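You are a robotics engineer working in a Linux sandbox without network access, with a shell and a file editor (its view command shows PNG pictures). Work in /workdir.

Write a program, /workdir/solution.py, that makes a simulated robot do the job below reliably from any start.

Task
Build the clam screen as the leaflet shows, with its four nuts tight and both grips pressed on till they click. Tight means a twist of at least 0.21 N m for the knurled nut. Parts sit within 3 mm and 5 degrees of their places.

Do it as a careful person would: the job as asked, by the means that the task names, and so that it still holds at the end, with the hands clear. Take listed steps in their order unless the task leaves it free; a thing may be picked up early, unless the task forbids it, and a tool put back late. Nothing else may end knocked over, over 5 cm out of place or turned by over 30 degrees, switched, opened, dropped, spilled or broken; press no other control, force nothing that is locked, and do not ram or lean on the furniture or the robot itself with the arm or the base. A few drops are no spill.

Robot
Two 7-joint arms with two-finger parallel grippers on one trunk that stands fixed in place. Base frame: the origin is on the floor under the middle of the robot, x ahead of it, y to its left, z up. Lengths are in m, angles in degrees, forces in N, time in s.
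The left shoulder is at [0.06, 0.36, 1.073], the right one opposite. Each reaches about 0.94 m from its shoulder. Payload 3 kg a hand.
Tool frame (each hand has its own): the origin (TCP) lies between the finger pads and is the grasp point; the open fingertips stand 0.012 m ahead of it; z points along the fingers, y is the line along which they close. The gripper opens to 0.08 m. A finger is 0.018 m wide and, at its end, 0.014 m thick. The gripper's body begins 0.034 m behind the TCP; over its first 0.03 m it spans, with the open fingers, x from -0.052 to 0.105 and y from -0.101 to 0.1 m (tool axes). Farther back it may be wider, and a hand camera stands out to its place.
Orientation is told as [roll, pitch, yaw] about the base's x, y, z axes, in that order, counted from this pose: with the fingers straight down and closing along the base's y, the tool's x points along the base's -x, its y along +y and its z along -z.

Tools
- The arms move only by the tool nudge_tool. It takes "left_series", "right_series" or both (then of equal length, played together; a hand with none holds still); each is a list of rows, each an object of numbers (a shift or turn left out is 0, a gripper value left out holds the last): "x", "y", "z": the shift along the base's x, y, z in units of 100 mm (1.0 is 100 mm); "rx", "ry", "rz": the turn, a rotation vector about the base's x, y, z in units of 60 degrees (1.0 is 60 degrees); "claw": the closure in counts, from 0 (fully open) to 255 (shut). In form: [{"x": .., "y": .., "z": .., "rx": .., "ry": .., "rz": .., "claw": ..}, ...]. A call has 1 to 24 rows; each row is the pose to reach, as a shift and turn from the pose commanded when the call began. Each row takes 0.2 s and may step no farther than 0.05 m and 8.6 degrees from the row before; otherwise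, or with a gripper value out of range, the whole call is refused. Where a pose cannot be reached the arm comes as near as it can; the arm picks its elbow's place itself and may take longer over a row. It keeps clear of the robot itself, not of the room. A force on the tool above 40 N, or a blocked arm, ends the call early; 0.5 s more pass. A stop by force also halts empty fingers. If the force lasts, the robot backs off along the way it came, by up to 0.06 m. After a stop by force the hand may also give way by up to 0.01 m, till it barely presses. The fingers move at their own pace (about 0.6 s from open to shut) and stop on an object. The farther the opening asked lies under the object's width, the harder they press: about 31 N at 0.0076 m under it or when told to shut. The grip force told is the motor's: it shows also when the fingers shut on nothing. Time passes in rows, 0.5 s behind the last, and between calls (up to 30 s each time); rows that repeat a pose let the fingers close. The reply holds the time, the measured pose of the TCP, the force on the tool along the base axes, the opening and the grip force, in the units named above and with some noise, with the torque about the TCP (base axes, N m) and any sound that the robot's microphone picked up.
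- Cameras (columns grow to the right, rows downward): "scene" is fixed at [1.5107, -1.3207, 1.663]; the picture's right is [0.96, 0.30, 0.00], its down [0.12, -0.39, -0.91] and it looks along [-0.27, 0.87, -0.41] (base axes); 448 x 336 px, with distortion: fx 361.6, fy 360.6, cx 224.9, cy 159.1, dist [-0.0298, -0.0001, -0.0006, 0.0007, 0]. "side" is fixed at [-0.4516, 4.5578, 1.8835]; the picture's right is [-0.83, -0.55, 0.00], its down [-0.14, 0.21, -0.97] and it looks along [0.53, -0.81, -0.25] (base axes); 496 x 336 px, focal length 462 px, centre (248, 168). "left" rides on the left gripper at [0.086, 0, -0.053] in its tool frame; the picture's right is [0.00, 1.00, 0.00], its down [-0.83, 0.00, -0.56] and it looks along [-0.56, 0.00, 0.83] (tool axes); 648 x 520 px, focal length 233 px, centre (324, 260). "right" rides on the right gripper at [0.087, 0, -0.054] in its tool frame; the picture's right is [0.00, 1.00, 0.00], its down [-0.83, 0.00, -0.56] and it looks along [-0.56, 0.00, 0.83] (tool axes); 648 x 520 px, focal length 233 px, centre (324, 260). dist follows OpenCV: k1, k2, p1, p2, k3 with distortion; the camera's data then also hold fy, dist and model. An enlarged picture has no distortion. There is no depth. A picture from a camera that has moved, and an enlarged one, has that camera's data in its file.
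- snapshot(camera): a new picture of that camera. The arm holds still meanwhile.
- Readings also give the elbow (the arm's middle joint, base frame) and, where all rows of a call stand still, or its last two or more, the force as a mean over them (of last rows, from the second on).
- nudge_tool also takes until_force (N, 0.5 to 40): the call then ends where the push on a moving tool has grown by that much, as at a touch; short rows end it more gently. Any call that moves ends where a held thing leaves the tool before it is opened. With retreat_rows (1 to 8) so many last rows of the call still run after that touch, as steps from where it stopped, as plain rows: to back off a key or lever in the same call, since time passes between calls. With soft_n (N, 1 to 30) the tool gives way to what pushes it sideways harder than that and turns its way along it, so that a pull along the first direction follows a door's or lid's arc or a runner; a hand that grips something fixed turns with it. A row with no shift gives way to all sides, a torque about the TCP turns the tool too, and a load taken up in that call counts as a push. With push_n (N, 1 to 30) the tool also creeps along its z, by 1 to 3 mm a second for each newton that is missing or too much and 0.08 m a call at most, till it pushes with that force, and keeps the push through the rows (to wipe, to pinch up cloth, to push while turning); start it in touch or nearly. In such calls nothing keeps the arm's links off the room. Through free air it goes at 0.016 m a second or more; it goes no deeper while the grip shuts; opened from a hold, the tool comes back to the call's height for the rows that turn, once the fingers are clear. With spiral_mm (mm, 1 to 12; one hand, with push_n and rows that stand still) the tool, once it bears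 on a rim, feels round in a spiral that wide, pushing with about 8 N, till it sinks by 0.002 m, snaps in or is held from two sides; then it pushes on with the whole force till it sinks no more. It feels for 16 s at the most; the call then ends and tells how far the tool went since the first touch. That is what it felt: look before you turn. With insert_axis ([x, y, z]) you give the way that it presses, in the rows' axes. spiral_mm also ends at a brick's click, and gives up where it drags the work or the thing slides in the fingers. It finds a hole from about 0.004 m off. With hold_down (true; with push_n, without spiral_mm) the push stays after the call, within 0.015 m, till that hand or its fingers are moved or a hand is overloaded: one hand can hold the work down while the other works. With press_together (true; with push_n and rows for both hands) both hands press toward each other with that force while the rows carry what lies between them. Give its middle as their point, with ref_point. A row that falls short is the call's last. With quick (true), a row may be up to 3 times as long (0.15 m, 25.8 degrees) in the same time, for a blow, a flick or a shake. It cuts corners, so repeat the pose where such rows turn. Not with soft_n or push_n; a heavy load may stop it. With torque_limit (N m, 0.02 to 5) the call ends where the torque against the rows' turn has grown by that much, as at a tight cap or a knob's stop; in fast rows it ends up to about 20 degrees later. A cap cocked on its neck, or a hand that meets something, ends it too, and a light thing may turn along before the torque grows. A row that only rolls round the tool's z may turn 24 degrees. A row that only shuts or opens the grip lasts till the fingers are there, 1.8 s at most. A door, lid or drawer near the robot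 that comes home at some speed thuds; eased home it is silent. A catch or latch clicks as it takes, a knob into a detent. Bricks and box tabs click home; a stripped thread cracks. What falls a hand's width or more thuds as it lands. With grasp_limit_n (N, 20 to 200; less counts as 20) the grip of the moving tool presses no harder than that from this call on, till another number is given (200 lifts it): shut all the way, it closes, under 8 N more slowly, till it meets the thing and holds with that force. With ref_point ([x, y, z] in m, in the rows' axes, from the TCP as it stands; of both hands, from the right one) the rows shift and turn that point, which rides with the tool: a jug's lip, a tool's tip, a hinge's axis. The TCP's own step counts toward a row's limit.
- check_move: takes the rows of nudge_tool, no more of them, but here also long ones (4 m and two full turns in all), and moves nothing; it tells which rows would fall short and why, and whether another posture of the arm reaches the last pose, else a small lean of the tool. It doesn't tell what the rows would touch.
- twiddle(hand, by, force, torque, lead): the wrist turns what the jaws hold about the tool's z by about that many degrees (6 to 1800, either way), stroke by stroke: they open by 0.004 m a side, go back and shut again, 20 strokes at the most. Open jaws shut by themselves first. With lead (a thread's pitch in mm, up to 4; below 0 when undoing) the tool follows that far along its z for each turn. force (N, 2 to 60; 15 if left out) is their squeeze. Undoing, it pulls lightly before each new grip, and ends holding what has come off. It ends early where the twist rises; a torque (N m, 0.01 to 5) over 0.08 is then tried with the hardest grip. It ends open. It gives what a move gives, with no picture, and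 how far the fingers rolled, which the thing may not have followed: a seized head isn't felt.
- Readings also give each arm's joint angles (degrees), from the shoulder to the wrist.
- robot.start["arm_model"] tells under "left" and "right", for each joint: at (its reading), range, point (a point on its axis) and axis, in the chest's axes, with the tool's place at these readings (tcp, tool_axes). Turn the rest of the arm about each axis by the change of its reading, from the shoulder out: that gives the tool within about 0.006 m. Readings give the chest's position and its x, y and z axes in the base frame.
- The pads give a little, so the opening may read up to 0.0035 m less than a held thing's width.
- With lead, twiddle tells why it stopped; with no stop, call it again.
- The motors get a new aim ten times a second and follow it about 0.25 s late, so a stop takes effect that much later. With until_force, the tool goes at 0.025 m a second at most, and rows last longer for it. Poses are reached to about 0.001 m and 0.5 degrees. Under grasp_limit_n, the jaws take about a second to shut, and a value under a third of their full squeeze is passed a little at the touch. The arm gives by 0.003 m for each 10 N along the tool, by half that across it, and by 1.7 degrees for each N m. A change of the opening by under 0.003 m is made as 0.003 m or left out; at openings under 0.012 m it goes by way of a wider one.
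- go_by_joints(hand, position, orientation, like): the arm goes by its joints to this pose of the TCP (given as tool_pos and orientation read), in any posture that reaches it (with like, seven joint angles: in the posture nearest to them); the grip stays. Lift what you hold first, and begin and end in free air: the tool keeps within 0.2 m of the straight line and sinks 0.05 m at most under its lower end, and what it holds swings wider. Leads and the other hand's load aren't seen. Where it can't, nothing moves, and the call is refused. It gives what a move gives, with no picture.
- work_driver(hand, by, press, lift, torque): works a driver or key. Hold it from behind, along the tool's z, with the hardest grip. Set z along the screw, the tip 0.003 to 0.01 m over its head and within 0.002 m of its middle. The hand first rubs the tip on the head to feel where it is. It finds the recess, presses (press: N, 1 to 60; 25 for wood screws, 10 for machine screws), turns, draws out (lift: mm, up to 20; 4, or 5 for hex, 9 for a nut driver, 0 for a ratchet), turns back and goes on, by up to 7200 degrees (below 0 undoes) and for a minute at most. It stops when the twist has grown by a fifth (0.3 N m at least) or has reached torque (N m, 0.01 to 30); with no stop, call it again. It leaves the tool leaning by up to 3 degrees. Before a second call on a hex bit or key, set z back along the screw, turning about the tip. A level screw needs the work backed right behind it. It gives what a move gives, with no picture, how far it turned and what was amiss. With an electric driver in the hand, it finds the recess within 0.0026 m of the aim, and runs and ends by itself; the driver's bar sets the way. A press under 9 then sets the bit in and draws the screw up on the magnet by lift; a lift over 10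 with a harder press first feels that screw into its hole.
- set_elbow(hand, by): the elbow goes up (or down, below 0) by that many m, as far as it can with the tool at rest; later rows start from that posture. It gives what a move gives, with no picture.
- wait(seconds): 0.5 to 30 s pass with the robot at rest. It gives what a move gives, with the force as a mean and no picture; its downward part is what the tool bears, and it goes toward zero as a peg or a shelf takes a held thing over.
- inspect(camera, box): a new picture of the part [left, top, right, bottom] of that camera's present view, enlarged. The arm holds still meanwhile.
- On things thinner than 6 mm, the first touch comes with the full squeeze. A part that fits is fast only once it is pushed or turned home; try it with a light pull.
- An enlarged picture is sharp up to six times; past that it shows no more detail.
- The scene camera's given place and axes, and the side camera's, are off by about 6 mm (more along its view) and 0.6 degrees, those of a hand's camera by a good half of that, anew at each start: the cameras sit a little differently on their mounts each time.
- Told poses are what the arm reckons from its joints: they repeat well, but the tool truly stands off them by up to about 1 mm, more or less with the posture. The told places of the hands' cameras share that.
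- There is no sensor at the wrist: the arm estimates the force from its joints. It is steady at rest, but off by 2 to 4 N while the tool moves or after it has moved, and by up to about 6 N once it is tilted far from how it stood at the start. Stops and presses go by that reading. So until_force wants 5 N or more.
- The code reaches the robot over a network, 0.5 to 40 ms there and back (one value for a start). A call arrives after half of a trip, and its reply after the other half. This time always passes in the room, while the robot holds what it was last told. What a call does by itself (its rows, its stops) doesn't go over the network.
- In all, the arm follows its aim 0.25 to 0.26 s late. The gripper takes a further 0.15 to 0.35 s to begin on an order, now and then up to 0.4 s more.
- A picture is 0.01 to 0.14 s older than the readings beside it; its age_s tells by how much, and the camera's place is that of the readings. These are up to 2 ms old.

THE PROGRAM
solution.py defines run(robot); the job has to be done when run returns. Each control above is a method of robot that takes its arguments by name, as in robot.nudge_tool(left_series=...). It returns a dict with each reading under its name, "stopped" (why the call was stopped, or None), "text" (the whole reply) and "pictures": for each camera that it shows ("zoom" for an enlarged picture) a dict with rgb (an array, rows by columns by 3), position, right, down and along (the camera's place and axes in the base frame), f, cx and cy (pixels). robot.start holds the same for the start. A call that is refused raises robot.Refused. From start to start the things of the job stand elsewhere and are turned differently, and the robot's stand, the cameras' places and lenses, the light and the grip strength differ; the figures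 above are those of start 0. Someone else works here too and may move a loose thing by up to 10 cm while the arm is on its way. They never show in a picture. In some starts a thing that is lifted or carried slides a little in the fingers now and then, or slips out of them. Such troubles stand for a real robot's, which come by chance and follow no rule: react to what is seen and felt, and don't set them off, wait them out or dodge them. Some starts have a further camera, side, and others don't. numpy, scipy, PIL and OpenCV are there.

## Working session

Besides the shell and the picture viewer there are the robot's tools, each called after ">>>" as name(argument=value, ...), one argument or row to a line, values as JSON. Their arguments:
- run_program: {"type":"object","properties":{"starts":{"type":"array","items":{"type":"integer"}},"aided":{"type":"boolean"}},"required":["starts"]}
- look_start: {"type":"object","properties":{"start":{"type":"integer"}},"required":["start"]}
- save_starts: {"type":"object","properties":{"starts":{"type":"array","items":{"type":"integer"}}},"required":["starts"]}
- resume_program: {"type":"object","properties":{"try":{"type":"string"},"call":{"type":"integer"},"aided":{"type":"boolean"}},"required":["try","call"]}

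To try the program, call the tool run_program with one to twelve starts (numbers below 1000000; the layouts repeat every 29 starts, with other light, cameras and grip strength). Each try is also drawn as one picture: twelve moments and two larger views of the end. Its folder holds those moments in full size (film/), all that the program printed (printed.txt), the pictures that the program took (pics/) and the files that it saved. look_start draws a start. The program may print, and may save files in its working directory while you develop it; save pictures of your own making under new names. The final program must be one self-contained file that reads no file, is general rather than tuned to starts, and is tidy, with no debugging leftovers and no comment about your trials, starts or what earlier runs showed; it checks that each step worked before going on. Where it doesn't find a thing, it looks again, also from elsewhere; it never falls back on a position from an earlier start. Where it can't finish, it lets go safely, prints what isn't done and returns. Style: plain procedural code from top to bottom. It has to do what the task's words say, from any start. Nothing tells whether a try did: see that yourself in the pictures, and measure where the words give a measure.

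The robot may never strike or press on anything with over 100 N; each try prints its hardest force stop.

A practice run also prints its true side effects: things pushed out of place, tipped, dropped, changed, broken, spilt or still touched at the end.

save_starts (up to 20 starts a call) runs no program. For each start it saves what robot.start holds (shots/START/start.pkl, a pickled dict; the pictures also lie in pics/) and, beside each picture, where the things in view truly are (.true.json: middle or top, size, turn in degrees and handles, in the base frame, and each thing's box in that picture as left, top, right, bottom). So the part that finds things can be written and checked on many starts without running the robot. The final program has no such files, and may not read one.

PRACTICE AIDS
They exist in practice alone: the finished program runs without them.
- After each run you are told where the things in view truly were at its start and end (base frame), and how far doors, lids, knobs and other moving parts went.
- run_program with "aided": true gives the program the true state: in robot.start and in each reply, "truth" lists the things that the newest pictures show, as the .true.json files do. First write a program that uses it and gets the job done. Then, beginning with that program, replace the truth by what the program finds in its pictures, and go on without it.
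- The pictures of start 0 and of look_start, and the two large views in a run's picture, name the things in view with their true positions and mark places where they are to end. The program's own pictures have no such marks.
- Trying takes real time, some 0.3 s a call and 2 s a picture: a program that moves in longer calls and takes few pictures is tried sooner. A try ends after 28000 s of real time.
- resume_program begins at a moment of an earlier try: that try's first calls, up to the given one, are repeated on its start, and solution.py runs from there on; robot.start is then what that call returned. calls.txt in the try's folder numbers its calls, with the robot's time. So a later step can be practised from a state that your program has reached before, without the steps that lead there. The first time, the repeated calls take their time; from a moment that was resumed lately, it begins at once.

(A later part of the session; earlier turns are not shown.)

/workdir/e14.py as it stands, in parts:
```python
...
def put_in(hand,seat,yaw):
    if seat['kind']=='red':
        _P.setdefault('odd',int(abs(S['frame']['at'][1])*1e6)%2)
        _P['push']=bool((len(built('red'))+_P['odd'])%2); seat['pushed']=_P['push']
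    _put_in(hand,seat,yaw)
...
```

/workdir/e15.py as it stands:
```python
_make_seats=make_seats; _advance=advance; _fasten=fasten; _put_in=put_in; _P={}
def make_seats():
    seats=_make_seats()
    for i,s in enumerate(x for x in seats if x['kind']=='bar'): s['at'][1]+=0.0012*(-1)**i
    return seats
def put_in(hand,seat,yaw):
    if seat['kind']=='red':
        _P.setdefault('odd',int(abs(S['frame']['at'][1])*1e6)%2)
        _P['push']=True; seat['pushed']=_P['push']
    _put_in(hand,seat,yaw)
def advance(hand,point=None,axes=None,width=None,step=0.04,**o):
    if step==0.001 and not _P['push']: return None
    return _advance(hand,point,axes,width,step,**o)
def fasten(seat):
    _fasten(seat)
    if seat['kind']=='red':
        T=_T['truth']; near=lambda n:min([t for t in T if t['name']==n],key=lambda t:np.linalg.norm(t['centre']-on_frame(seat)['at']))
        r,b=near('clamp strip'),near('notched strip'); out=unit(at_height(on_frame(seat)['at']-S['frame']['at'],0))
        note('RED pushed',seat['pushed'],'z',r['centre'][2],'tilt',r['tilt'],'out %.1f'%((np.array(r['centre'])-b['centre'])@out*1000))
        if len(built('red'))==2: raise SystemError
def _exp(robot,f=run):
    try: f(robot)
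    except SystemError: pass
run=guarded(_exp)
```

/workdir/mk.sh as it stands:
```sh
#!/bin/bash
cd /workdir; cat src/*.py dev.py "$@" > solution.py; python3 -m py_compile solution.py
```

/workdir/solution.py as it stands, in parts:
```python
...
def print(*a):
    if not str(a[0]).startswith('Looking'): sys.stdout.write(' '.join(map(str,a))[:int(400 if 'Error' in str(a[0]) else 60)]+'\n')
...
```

>>> run_program(
  starts=[911,692,687,690,689,685,688,693],
  aided=true,
)

```text
start 911: the program ran to its end; ended at 711 s after 404 calls; force stops 0; side effects: none; picture: runs/059_start911/film.png
truly, at the start (base frame, m): screen frame middle [0.775, -0.081, 0.749], turned -86.0 degrees; notched strip middle [0.739, 0.133, 0.74], turned -7.0 degrees; clamp strip middle [0.745, 0.186, 0.736], turned -7.0 degrees; notched strip middle [0.752, 0.24, 0.74], turned -7.0 degrees; clamp strip middle [0.706, 0.373, 0.727], turned 143.0 degrees; screen bar middle [0.599, -0.429, 0.738], turned 3.0 degrees; screen bar middle [0.642, -0.427, 0.738], turned 3.0 degrees; screen bar middle [0.685, -0.425, 0.738], turned 3.0 degrees; screen bar middle [0.728, -0.422, 0.738], turned 3.0 degrees; screen bar middle [0.771, -0.42, 0.738], turned 3.0 degrees; screen bar middle [0.814, -0.418, 0.738], turned 3.0 degrees; screen bar middle [0.858, -0.416, 0.738], turned -177.0 degrees; hand grip middle [0.552, 0.074, 0.732], turned -72.0 degrees; hand grip middle [0.564, -0.016, 0.732], turned -155.0 degrees; knurled nut middle [0.63, -0.242, 0.729], turned 133.0 degrees; knurled nut middle [0.622, 0.064, 0.729], turned 67.0 degrees
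truly, at the end (base frame, m): screen frame middle [0.635, -0.059, 0.749], turned -86.0 degrees; notched strip middle [0.55, -0.066, 0.748], turned 94.0 degrees; clamp strip middle [0.549, -0.065, 0.76], turned 94.0 degrees; notched strip middle [0.721, -0.052, 0.748], turned -86.0 degrees; clamp strip middle [0.72, -0.053, 0.76], turned 94.0 degrees; screen bar middle [0.636, -0.059, 0.752], turned -85.0 degrees; screen bar middle [0.642, -0.157, 0.752], turned -85.0 degrees; screen bar middle [0.641, -0.124, 0.752], turned -85.0 degrees; screen bar middle [0.637, -0.091, 0.752], turned 95.0 degrees; screen bar middle [0.631, -0.026, 0.752], turned -85.0 degrees; screen bar middle [0.63, 0.007, 0.752], turned 95.0 degrees; screen bar middle [0.627, 0.04, 0.752], turned 95.0 degrees; hand grip middle [0.768, 0.424, 0.732], turned -75.0 degrees; hand grip middle [0.729, -0.584, 0.732], turned -23.0 degrees; knurled nut middle [0.63, -0.571, 0.729], turned -22.0 degrees; knurled nut middle [0.557, -0.267, 0.729], turned 3.0 degrees

start 692: the program ran to its end; ended at 881 s after 458 calls; force stops 0; side effects: none; picture: runs/059_start692/film.png
truly, at the start (base frame, m): screen frame middle [0.809, -0.054, 0.749], turned -75.0 degrees; notched strip middle [0.778, 0.192, 0.738], turned 3.0 degrees; clamp strip middle [0.806, 0.411, 0.724], turned 174.0 degrees; notched strip middle [0.688, 0.271, 0.74], turned -179.0 degrees; clamp strip middle [0.714, 0.32, 0.736], turned -4.0 degrees; screen bar middle [0.577, -0.417, 0.738], turned 6.0 degrees; screen bar middle [0.62, -0.413, 0.738], turned 6.0 degrees; screen bar middle [0.663, -0.408, 0.738], turned 6.0 degrees; screen bar middle [0.705, -0.404, 0.738], turned 6.0 degrees; screen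 bar middle [0.748, -0.4, 0.738], turned 6.0 degrees; screen bar middle [0.791, -0.395, 0.738], turned 6.0 degrees; screen bar middle [0.835, -0.39, 0.738], turned -174.0 degrees; hand grip middle [0.583, -0.212, 0.732], turned -163.0 degrees; hand grip middle [0.622, -0.021, 0.732], turned -129.0 degrees; knurled nut middle [0.63, 0.045, 0.729], turned -100.0 degrees; knurled nut middle [0.552, -0.08, 0.729], turned -140.0 degrees
truly, at the end (base frame, m): screen frame middle [0.646, -0.04, 0.749], turned -86.0 degrees; notched strip middle [0.561, -0.047, 0.748], turned 94.0 degrees; clamp strip middle [0.561, -0.047, 0.76], turned 94.0 degrees; notched strip middle [0.731, -0.034, 0.748], turned 94.0 degrees; clamp strip middle [0.731, -0.034, 0.76], turned -86.0 degrees; screen bar middle [0.647, -0.04, 0.752], turned -86.0 degrees; screen bar middle [0.653, -0.139, 0.752], turned -86.0 degrees; screen bar middle [0.652, -0.106, 0.752], turned 94.0 degrees; screen bar middle [0.647, -0.073, 0.752], turned -86.0 degrees; screen bar middle [0.643, -0.007, 0.752], turned -86.0 degrees; screen bar middle [0.643, 0.026, 0.752], turned 94.0 degrees; screen bar middle [0.638, 0.058, 0.752], turned -86.0 degrees; hand grip middle [0.737, -0.561, 0.732], turned 49.0 degrees; knurled nut middle [0.659, -0.549, 0.734], turned -107.0 degrees; knurled nut middle [0.616, -0.273, 0.729], turned -122.0 degrees; knurled nut middle [0.594, -0.563, 0.729], turned -149.0 degrees

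start 687: the program ran to its end; ended at 641 s after 360 calls; force stops 0; side effects: none; picture: runs/059_start687/film.png
truly, at the start (base frame, m): screen frame middle [0.772, -0.068, 0.749], turned -89.0 degrees; notched strip middle [0.812, 0.165, 0.74], turned 5.0 degrees; clamp strip middle [0.807, 0.219, 0.736], turned 5.0 degrees; notched strip middle [0.802, 0.273, 0.74], turned 5.0 degrees; clamp strip middle [0.771, 0.384, 0.731], turned -26.0 degrees; screen bar middle [0.583, -0.473, 0.738], turned 7.0 degrees; screen bar middle [0.626, -0.468, 0.738], turned 7.0 degrees; screen bar middle [0.669, -0.463, 0.738], turned 7.0 degrees; screen bar middle [0.711, -0.457, 0.738], turned 7.0 degrees; screen bar middle [0.754, -0.452, 0.738], turned 7.0 degrees; screen bar middle [0.797, -0.447, 0.738], turned 7.0 degrees; screen bar middle [0.841, -0.441, 0.738], turned -173.0 degrees; hand grip middle [0.58, 0.162, 0.732], turned 25.0 degrees; hand grip middle [0.53, -0.257, 0.732], turned -19.0 degrees; knurled nut middle [0.603, -0.174, 0.729], turned -91.0 degrees; knurled nut middle [0.566, -0.025, 0.729], turned -16.0 degrees
truly, at the end (base frame, m): screen frame middle [0.629, -0.05, 0.749], turned -89.0 degrees; notched strip middle [0.543, -0.052, 0.748], turned -89.0 degrees; clamp strip middle [0.543, -0.051, 0.76], turned -89.0 degrees; notched strip middle [0.715, -0.049, 0.748], turned -89.0 degrees; clamp strip middle [0.714, -0.048, 0.76], turned -89.0 degrees; screen bar middle [0.63, -0.05, 0.752], turned -89.0 degrees; screen bar middle [0.63, -0.149, 0.752], turned -89.0 degrees; screen bar middle [0.631, -0.116, 0.752], turned -89.0 degrees; screen bar middle [0.628, -0.083, 0.752], turned -89.0 degrees; screen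 bar middle [0.628, -0.017, 0.752], turned -89.0 degrees; screen bar middle [0.629, 0.016, 0.752], turned 91.0 degrees; screen bar middle [0.626, 0.049, 0.752], turned -89.0 degrees; hand grip middle [0.58, 0.162, 0.732], turned 25.0 degrees; hand grip middle [0.53, -0.257, 0.732], turned -19.0 degrees; knurled nut middle [0.679, -0.286, 0.729], turned 50.0 degrees; knurled nut middle [0.607, 0.237, 0.729], turned 29.0 degrees

start 690: the program ran to its end; ended at 654 s after 366 calls; force stops 0; side effects: none; picture: runs/059_start690/film.png
truly, at the start (base frame, m): screen frame middle [0.806, -0.03, 0.749], turned -101.0 degrees; notched strip middle [0.746, 0.217, 0.74], turned -16.0 degrees; clamp strip middle [0.761, 0.269, 0.736], turned -16.0 degrees; notched strip middle [0.775, 0.321, 0.74], turned -16.0 degrees; clamp strip middle [0.748, 0.434, 0.727], turned 146.0 degrees; screen bar middle [0.631, -0.364, 0.738], turned -1.0 degrees; screen bar middle [0.674, -0.364, 0.738], turned -1.0 degrees; screen bar middle [0.717, -0.365, 0.738], turned -1.0 degrees; screen bar middle [0.76, -0.366, 0.738], turned -1.0 degrees; screen bar middle [0.803, -0.366, 0.738], turned -1.0 degrees; screen bar middle [0.846, -0.367, 0.738], turned -1.0 degrees; screen bar middle [0.89, -0.368, 0.738], turned 179.0 degrees; hand grip middle [0.629, 0.133, 0.732], turned -5.0 degrees; hand grip middle [0.603, 0.103, 0.732], turned 3.0 degrees; knurled nut middle [0.616, 0.047, 0.729], turned 22.0 degrees; knurled nut middle [0.613, -0.091, 0.729], turned 176.0 degrees
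truly, at the end (base frame, m): screen frame middle [0.65, 0.019, 0.749], turned -98.0 degrees; notched strip middle [0.735, 0.007, 0.748], turned -98.0 degrees; clamp strip middle [0.565, 0.031, 0.76], turned -98.0 degrees; notched strip middle [0.565, 0.031, 0.748], turned -98.0 degrees; clamp strip middle [0.733, 0.007, 0.761], turned 82.0 degrees; screen bar middle [0.645, -0.014, 0.752], turned 82.0 degrees; screen bar middle [0.635, -0.078, 0.752], turned -98.0 degrees; screen bar middle [0.642, -0.046, 0.752], turned 82.0 degrees; screen bar middle [0.651, 0.019, 0.752], turned 82.0 degrees; screen bar middle [0.653, 0.052, 0.752], turned -98.0 degrees; screen bar middle [0.661, 0.084, 0.752], turned -98.0 degrees; screen bar middle [0.662, 0.117, 0.752], turned 82.0 degrees; hand grip middle [0.611, 0.432, 0.732], turned -12.0 degrees; hand grip middle [0.7, -0.524, 0.732], turned 29.0 degrees; knurled nut middle [0.561, -0.203, 0.729], turned -52.0 degrees; knurled nut middle [0.646, -0.217, 0.729], turned 34.0 degrees

start 689: the program ran to its end; ended at 695 s after 374 calls; force stops 0; side effects: none; picture: runs/059_start689/film.png
truly, at the start (base frame, m): screen frame middle [0.795, -0.079, 0.749], turned -99.0 degrees; notched strip middle [0.73, 0.129, 0.74], turned 0.0 degrees; clamp strip middle [0.781, 0.187, 0.733], turned 175.0 degrees; notched strip middle [0.732, 0.342, 0.728], turned 176.0 degrees; clamp strip middle [0.789, 0.26, 0.733], turned -3.0 degrees; screen bar middle [0.619, -0.45, 0.738], turned 2.0 degrees; screen bar middle [0.662, -0.448, 0.738], turned 2.0 degrees; screen bar middle [0.705, -0.446, 0.738], turned 2.0 degrees; screen bar middle [0.748, -0.444, 0.738], turned 2.0 degrees; screen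 bar middle [0.791, -0.443, 0.738], turned 2.0 degrees; screen bar middle [0.834, -0.441, 0.738], turned 2.0 degrees; screen bar middle [0.878, -0.439, 0.738], turned -178.0 degrees; hand grip middle [0.621, 0.01, 0.732], turned -140.0 degrees; hand grip middle [0.688, -0.278, 0.732], turned 150.0 degrees; knurled nut middle [0.622, -0.052, 0.729], turned -117.0 degrees; knurled nut middle [0.586, -0.278, 0.729], turned -137.0 degrees
truly, at the end (base frame, m): screen frame middle [0.631, -0.061, 0.749], turned -89.0 degrees; notched strip middle [0.545, -0.062, 0.748], turned -89.0 degrees; clamp strip middle [0.717, -0.06, 0.76], turned 91.0 degrees; notched strip middle [0.717, -0.06, 0.748], turned 91.0 degrees; clamp strip middle [0.545, -0.062, 0.76], turned 91.0 degrees; screen bar middle [0.63, -0.094, 0.752], turned -90.0 degrees; screen bar middle [0.632, -0.16, 0.752], turned -90.0 degrees; screen bar middle [0.633, -0.127, 0.752], turned -90.0 degrees; screen bar middle [0.633, -0.061, 0.752], turned -90.0 degrees; screen bar middle [0.63, -0.028, 0.752], turned -90.0 degrees; screen bar middle [0.632, 0.005, 0.752], turned -90.0 degrees; screen bar middle [0.628, 0.038, 0.752], turned -90.0 degrees; hand grip middle [0.708, 0.421, 0.732], turned 5.0 degrees; hand grip middle [0.688, -0.278, 0.732], turned 150.0 degrees; knurled nut middle [0.586, -0.278, 0.729], turned -137.0 degrees; knurled nut middle [0.561, 0.183, 0.729], turned -108.0 degrees

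start 685: the program ran to its end; ended at 681 s after 376 calls; force stops 0; side effects: none; picture: runs/059_start685/film.png
truly, at the start (base frame, m): screen frame middle [0.794, -0.07, 0.749], turned -100.0 degrees; notched strip middle [0.714, 0.171, 0.74], turned 3.0 degrees; clamp strip middle [0.712, 0.224, 0.736], turned 3.0 degrees; notched strip middle [0.727, 0.404, 0.728], turned 3.0 degrees; clamp strip middle [0.707, 0.332, 0.736], turned 3.0 degrees; screen bar middle [0.566, -0.381, 0.738], turned -1.0 degrees; screen bar middle [0.609, -0.382, 0.738], turned -1.0 degrees; screen bar middle [0.652, -0.382, 0.738], turned -1.0 degrees; screen bar middle [0.695, -0.383, 0.738], turned -1.0 degrees; screen bar middle [0.738, -0.383, 0.738], turned -1.0 degrees; screen bar middle [0.781, -0.384, 0.738], turned -1.0 degrees; screen bar middle [0.825, -0.384, 0.738], turned 179.0 degrees; hand grip middle [0.625, -0.227, 0.732], turned -176.0 degrees; hand grip middle [0.544, -0.027, 0.732], turned 162.0 degrees; knurled nut middle [0.581, 0.042, 0.729], turned 75.0 degrees; knurled nut middle [0.608, -0.128, 0.729], turned -102.0 degrees
truly, at the end (base frame, m): screen frame middle [0.641, -0.031, 0.749], turned -90.0 degrees; notched strip middle [0.555, -0.032, 0.748], turned -90.0 degrees; clamp strip middle [0.555, -0.033, 0.76], turned -90.0 degrees; notched strip middle [0.726, -0.031, 0.748], turned -90.0 degrees; clamp strip middle [0.727, -0.032, 0.76], turned -90.0 degrees; screen bar middle [0.642, -0.032, 0.752], turned -90.0 degrees; screen bar middle [0.64, -0.13, 0.752], turned -90.0 degrees; screen bar middle [0.642, -0.097, 0.752], turned -90.0 degrees; screen bar middle [0.64, -0.065, 0.752], turned -90.0 degrees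; screen bar middle [0.639, 0.002, 0.752], turned -90.0 degrees; screen bar middle [0.642, 0.035, 0.752], turned -90.0 degrees; screen bar middle [0.639, 0.067, 0.752], turned 90.0 degrees; hand grip middle [0.625, -0.227, 0.732], turned -176.0 degrees; hand grip middle [0.755, 0.48, 0.732], turned -70.0 degrees; knurled nut middle [0.686, -0.528, 0.729], turned -117.0 degrees; knurled nut middle [0.622, -0.526, 0.729], turned 84.0 degrees

start 688: the program ran to its end; ended at 609 s after 350 calls; force stops 0; side effects: none; picture: runs/059_start688/film.png
truly, at the start (base frame, m): screen frame middle [0.77, -0.05, 0.749], turned -90.0 degrees; notched strip middle [0.762, 0.168, 0.74], turned -12.0 degrees; clamp strip middle [0.773, 0.221, 0.736], turned -12.0 degrees; notched strip middle [0.785, 0.274, 0.74], turned -12.0 degrees; clamp strip middle [0.684, 0.419, 0.724], turned 5.0 degrees; screen bar middle [0.637, -0.394, 0.738], turned 2.0 degrees; screen bar middle [0.68, -0.393, 0.738], turned 2.0 degrees; screen bar middle [0.723, -0.392, 0.738], turned 2.0 degrees; screen bar middle [0.766, -0.39, 0.738], turned 2.0 degrees; screen bar middle [0.809, -0.389, 0.738], turned 2.0 degrees; screen bar middle [0.852, -0.388, 0.738], turned 2.0 degrees; screen bar middle [0.896, -0.386, 0.738], turned -178.0 degrees; hand grip middle [0.584, 0.031, 0.732], turned 5.0 degrees; hand grip middle [0.827, -0.251, 0.732], turned -14.0 degrees; knurled nut middle [0.573, 0.194, 0.729], turned -178.0 degrees; knurled nut middle [0.552, 0.083, 0.729], turned -96.0 degrees
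truly, at the end (base frame, m): screen frame middle [0.641, -0.03, 0.749], turned -90.0 degrees; notched strip middle [0.555, -0.03, 0.748], turned 90.0 degrees; clamp strip middle [0.726, -0.03, 0.76], turned -90.0 degrees; notched strip middle [0.726, -0.03, 0.748], turned -90.0 degrees; clamp strip middle [0.555, -0.03, 0.76], turned -90.0 degrees; screen bar middle [0.64, -0.063, 0.752], turned -90.0 degrees; screen bar middle [0.64, -0.129, 0.752], turned -90.0 degrees; screen bar middle [0.642, -0.096, 0.752], turned -90.0 degrees; screen bar middle [0.641, -0.03, 0.752], turned -90.0 degrees; screen bar middle [0.639, 0.003, 0.752], turned -90.0 degrees; screen bar middle [0.641, 0.036, 0.752], turned -90.0 degrees; screen bar middle [0.639, 0.069, 0.752], turned -90.0 degrees; hand grip middle [0.707, 0.496, 0.732], turned -69.0 degrees; hand grip middle [0.827, -0.251, 0.732], turned -14.0 degrees; knurled nut middle [0.573, 0.194, 0.729], turned -178.0 degrees; knurled nut middle [0.597, -0.522, 0.729], turned -52.0 degrees

start 693: the program ran to its end; ended at 673 s after 375 calls; force stops 0; side effects: none; picture: runs/059_start693/film.png
truly, at the start (base frame, m): screen frame middle [0.787, -0.111, 0.749], turned -83.0 degrees; notched strip middle [0.746, 0.174, 0.74], turned -18.0 degrees; clamp strip middle [0.763, 0.225, 0.736], turned -18.0 degrees; notched strip middle [0.779, 0.277, 0.74], turned -18.0 degrees; clamp strip middle [0.796, 0.328, 0.736], turned -18.0 degrees; screen bar middle [0.626, -0.426, 0.738], turned -8.0 degrees; screen bar middle [0.668, -0.432, 0.738], turned -8.0 degrees; screen bar middle [0.711, -0.437, 0.738], turned -8.0 degrees; screen bar middle [0.753, -0.443, 0.738], turned -8.0 degrees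; screen bar middle [0.796, -0.449, 0.738], turned -8.0 degrees; screen bar middle [0.839, -0.454, 0.738], turned -8.0 degrees; screen bar middle [0.883, -0.46, 0.738], turned 172.0 degrees; hand grip middle [0.628, -0.034, 0.732], turned 105.0 degrees; hand grip middle [0.607, -0.172, 0.732], turned 179.0 degrees; knurled nut middle [0.621, -0.107, 0.729], turned -51.0 degrees; knurled nut middle [0.569, 0.139, 0.729], turned 2.0 degrees
truly, at the end (base frame, m): screen frame middle [0.655, -0.041, 0.749], turned -81.0 degrees; notched strip middle [0.739, -0.028, 0.748], turned -82.0 degrees; clamp strip middle [0.74, -0.028, 0.76], turned -82.0 degrees; notched strip middle [0.57, -0.053, 0.748], turned -81.0 degrees; clamp strip middle [0.57, -0.053, 0.76], turned -81.0 degrees; screen bar middle [0.658, -0.073, 0.752], turned -81.0 degrees; screen bar middle [0.668, -0.139, 0.752], turned -81.0 degrees; screen bar middle [0.665, -0.106, 0.752], turned -81.0 degrees; screen bar middle [0.655, -0.04, 0.752], turned 99.0 degrees; screen bar middle [0.649, -0.008, 0.752], turned -81.0 degrees; screen bar middle [0.645, 0.025, 0.752], turned -81.0 degrees; screen bar middle [0.639, 0.057, 0.752], turned -81.0 degrees; hand grip middle [0.717, 0.437, 0.732], turned 86.0 degrees; hand grip middle [0.66, -0.595, 0.732], turned -102.0 degrees; knurled nut middle [0.584, -0.564, 0.729], turned 108.0 degrees; knurled nut middle [0.569, 0.139, 0.729], turned 2.0 degrees
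```

```bash
cd /workdir; for f in runs/059*/log.txt; do echo $f; grep -E "RED|outward|TROUBLE" $f | sed 's/  */ /g; s/^\[[^]]*\] //; s/ T \[.*//' | cut -c1-150; done
```

```text
runs/059_start685/log.txt
outward l [0.7265 0.0182 0.7681] off [-1.6 -0.8 0.8] F [-3.0, 0.5, 5.4]
RED pushed True z 0.76 tilt 0 out -0.0
outward l [0.5552 0.0183 0.7682] off [ 0.1 -0.6 0.6] F [-0.4, 0.4, 3.3]
RED pushed False z 0.76 tilt 0 out -0.0
runs/059_start687/log.txt
outward l [0.7141 0.0024 0.7696] off [-0.2 1.1 0.4] F [0.5, -0.4, 0.4]
RED pushed False z 0.76 tilt 0 out 0.0
outward l [ 0.5425 -0.0009 0.7683] off [1.6 1. 0.9] F [4.9, -1.2, 0.1]
RED pushed True z 0.76 tilt 0 out -0.0
runs/059_start688/log.txt
outward l [0.7261 0.0208 0.7691] off [0.1 0.1 0.5] F [-3.6, -0.5, -1.3]
RED pushed False z 0.76 tilt 0 out 0.0
outward l [0.5547 0.0204 0.7714] off [1.6 0.4 0.6] F [2.1, 0.1, -2.2]
RED pushed True z 0.76 tilt 0 out 0.0
runs/059_start689/log.txt
TROUBLE the fingers do not find the nut take < shift_part < bring_frame < work_on < build
outward l [ 0.7161 -0.0111 0.7696] off [-0.2 0.1 0.8] F [-3.2, -0.3, 1.6]
RED pushed False z 0.76 tilt 0 out 0.0
outward l [ 0.5444 -0.0126 0.7696] off [ 1.3 -0. 0.3] F [4.1, -0.4, -1.3]
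RED pushed True z 0.76 tilt 0 out 0.0
runs/059_start690/log.txt
outward l [0.7402 0.0574 0.771 ] off [0.3 0. 1.8] F [2.4, -0.6, 0.1]
RED pushed False z 0.761 tilt 4 out -2.0
outward l [0.5717 0.0814 0.7695] off [ 1.8 -0.5 1.1] F [6.4, -2.7, 1.5]
RED pushed True z 0.76 tilt 0 out 0.0
runs/059_start692/log.txt
TROUBLE the fingers do not find the nut take < shift_part < bring_frame < work_on < build
TROUBLE stopped in row 4 (left hand): the held thing left the tool; the commanded pose is now the measured one travel < carry < set_down < shift_part 
TROUBLE stopped in row 6 (left hand): the held thing left the tool; the commanded pose is now the measured one move < lift < fill < work_on < build
outward l [0.728 0.0157 0.7688] off [-2. -0.4 0.2] F [-6.8, 1.4, 2.7]
RED pushed True z 0.76 tilt 0 out -1.0
outward l [0.5577 0.0029 0.7711] off [-0. -0.6 0.2] F [-1.1, 0.0, 1.6]
RED pushed False z 0.76 tilt 0 out 0.0
runs/059_start693/log.txt
outward l [0.7321 0.021 0.7695] off [ 0.3 -0.6 0.6] F [-0.9, 0.5, 1.4]
RED pushed False z 0.76 tilt 0 out 1.0
outward l [ 0.5624 -0.0046 0.769 ] off [1.4 0.3 0.5] F [1.7, 0.5, 0.3]
RED pushed True z 0.76 tilt 0 out 0.0
runs/059_start911/log.txt
outward l [ 0.7169 -0.0026 0.77 ] off [ 0. -0.5 1.4] F [0.8, 0.3, 0.6]
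RED pushed False z 0.76 tilt 0 out -1.1
outward l [ 0.5455 -0.0145 0.7707] off [0.6 0.1 1.4] F [2.8, 1.9, 3.4]
RED pushed True z 0.76 tilt 0 out 0.9
```

```bash
cd /workdir && sed "s/_P\['push'\]=bool((len(built('red'))+_P\['odd'\])%2)/_P['push']=True/" e14.py > e15.py && grep -c "_P\['push'\]=True" e15.py && ./mk.sh e15.py
```

```text
1
```

>>> run_program(
  starts=[690],
  aided=true,
)

```text
start 690: the program ran to its end; ended at 645 s after 364 calls; force stops 0; side effects: none; picture: runs/060_start690/film.png
truly, at the start (base frame, m): screen frame middle [0.806, -0.03, 0.749], turned -101.0 degrees; notched strip middle [0.746, 0.217, 0.74], turned -16.0 degrees; clamp strip middle [0.761, 0.269, 0.736], turned -16.0 degrees; notched strip middle [0.775, 0.321, 0.74], turned -16.0 degrees; clamp strip middle [0.748, 0.434, 0.727], turned 146.0 degrees; screen bar middle [0.631, -0.364, 0.738], turned -1.0 degrees; screen bar middle [0.674, -0.364, 0.738], turned -1.0 degrees; screen bar middle [0.717, -0.365, 0.738], turned -1.0 degrees; screen bar middle [0.76, -0.366, 0.738], turned -1.0 degrees; screen bar middle [0.803, -0.366, 0.738], turned -1.0 degrees; screen bar middle [0.846, -0.367, 0.738], turned -1.0 degrees; screen bar middle [0.89, -0.368, 0.738], turned 179.0 degrees; hand grip middle [0.629, 0.133, 0.732], turned -5.0 degrees; hand grip middle [0.603, 0.103, 0.732], turned 3.0 degrees; knurled nut middle [0.616, 0.047, 0.729], turned 22.0 degrees; knurled nut middle [0.613, -0.091, 0.729], turned 176.0 degrees
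truly, at the end (base frame, m): screen frame middle [0.651, 0.019, 0.749], turned -98.0 degrees; notched strip middle [0.736, 0.006, 0.748], turned -98.0 degrees; clamp strip middle [0.566, 0.032, 0.76], turned -98.0 degrees; notched strip middle [0.566, 0.031, 0.748], turned -98.0 degrees; clamp strip middle [0.736, 0.007, 0.76], turned 82.0 degrees; screen bar middle [0.644, -0.014, 0.752], turned -98.0 degrees; screen bar middle [0.636, -0.079, 0.752], turned -99.0 degrees; screen bar middle [0.642, -0.047, 0.752], turned 81.0 degrees; screen bar middle [0.652, 0.018, 0.752], turned 81.0 degrees; screen bar middle [0.654, 0.052, 0.752], turned -98.0 degrees; screen bar middle [0.661, 0.083, 0.752], turned 82.0 degrees; screen bar middle [0.664, 0.117, 0.752], turned -99.0 degrees; hand grip middle [0.612, 0.434, 0.732], turned 56.0 degrees; hand grip middle [0.703, -0.529, 0.732], turned -19.0 degrees; knurled nut middle [0.56, -0.202, 0.729], turned -52.0 degrees; knurled nut middle [0.646, -0.217, 0.729], turned 34.0 degrees
```

```bash
cd /workdir && for f in runs/059_start690/log.txt runs/060_start690/log.txt; do echo $f; grep -B3 -A3 -E "outward" $f | grep -E "down|outward|RED" | sed 's/  */ /g; s/ T \[.*//' | cut -c1-150; done; ./fin.sh; md5sum solution.py
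```

```text
runs/059_start690/log.txt
[86 c331 601s] down 0.8 [ 2.4 -0.6 0.1] False
[86 c331 601s] outward l [0.7402 0.0574 0.771 ] off [0.3 0. 1.8] F [2.4, -0.6, 0.1]
[89 c338 609s] RED pushed False z 0.761 tilt 4 out -2.0
[94 c358 645s] down 0.1 [1.3 0.4 2.2] False
[94 c359 646s] outward l [0.5717 0.0814 0.7695] off [ 1.8 -0.5 1.1] F [6.4, -2.7, 1.5]
[97 c366 654s] RED pushed True z 0.76 tilt 0 out 0.0
runs/060_start690/log.txt
[86 c328 591s] down 0.2 [1.3 0.1 2.3] False
[86 c329 592s] outward l [0.743 0.0562 0.7697] off [-0.4 0.3 0.6] F [-1.1, 1.2, 2.3]
[89 c336 600s] RED pushed True z 0.76 tilt 0 out -0.1
[94 c356 637s] down -0.2 [ 0.5 0.7 -1. ] False
[94 c357 638s] outward l [0.5735 0.0813 0.7695] off [ 1.7 -0.1 0.7] F [4.0, 0.7, -0.7]
[97 c364 645s] RED pushed True z 0.76 tilt 0 out 0.2
unused []
1983 lines, longest 130
6ec4d1553d57188eef5cc17de1c3e176  solution.py
```

```bash
cd /workdir && md5sum solution.py && wc -l solution.py && python3 -c "import ast;ast.parse(open('solution.py').read());print('ok')"
```

```text
6ec4d1553d57188eef5cc17de1c3e176  solution.py
1983 solution.py
ok
```

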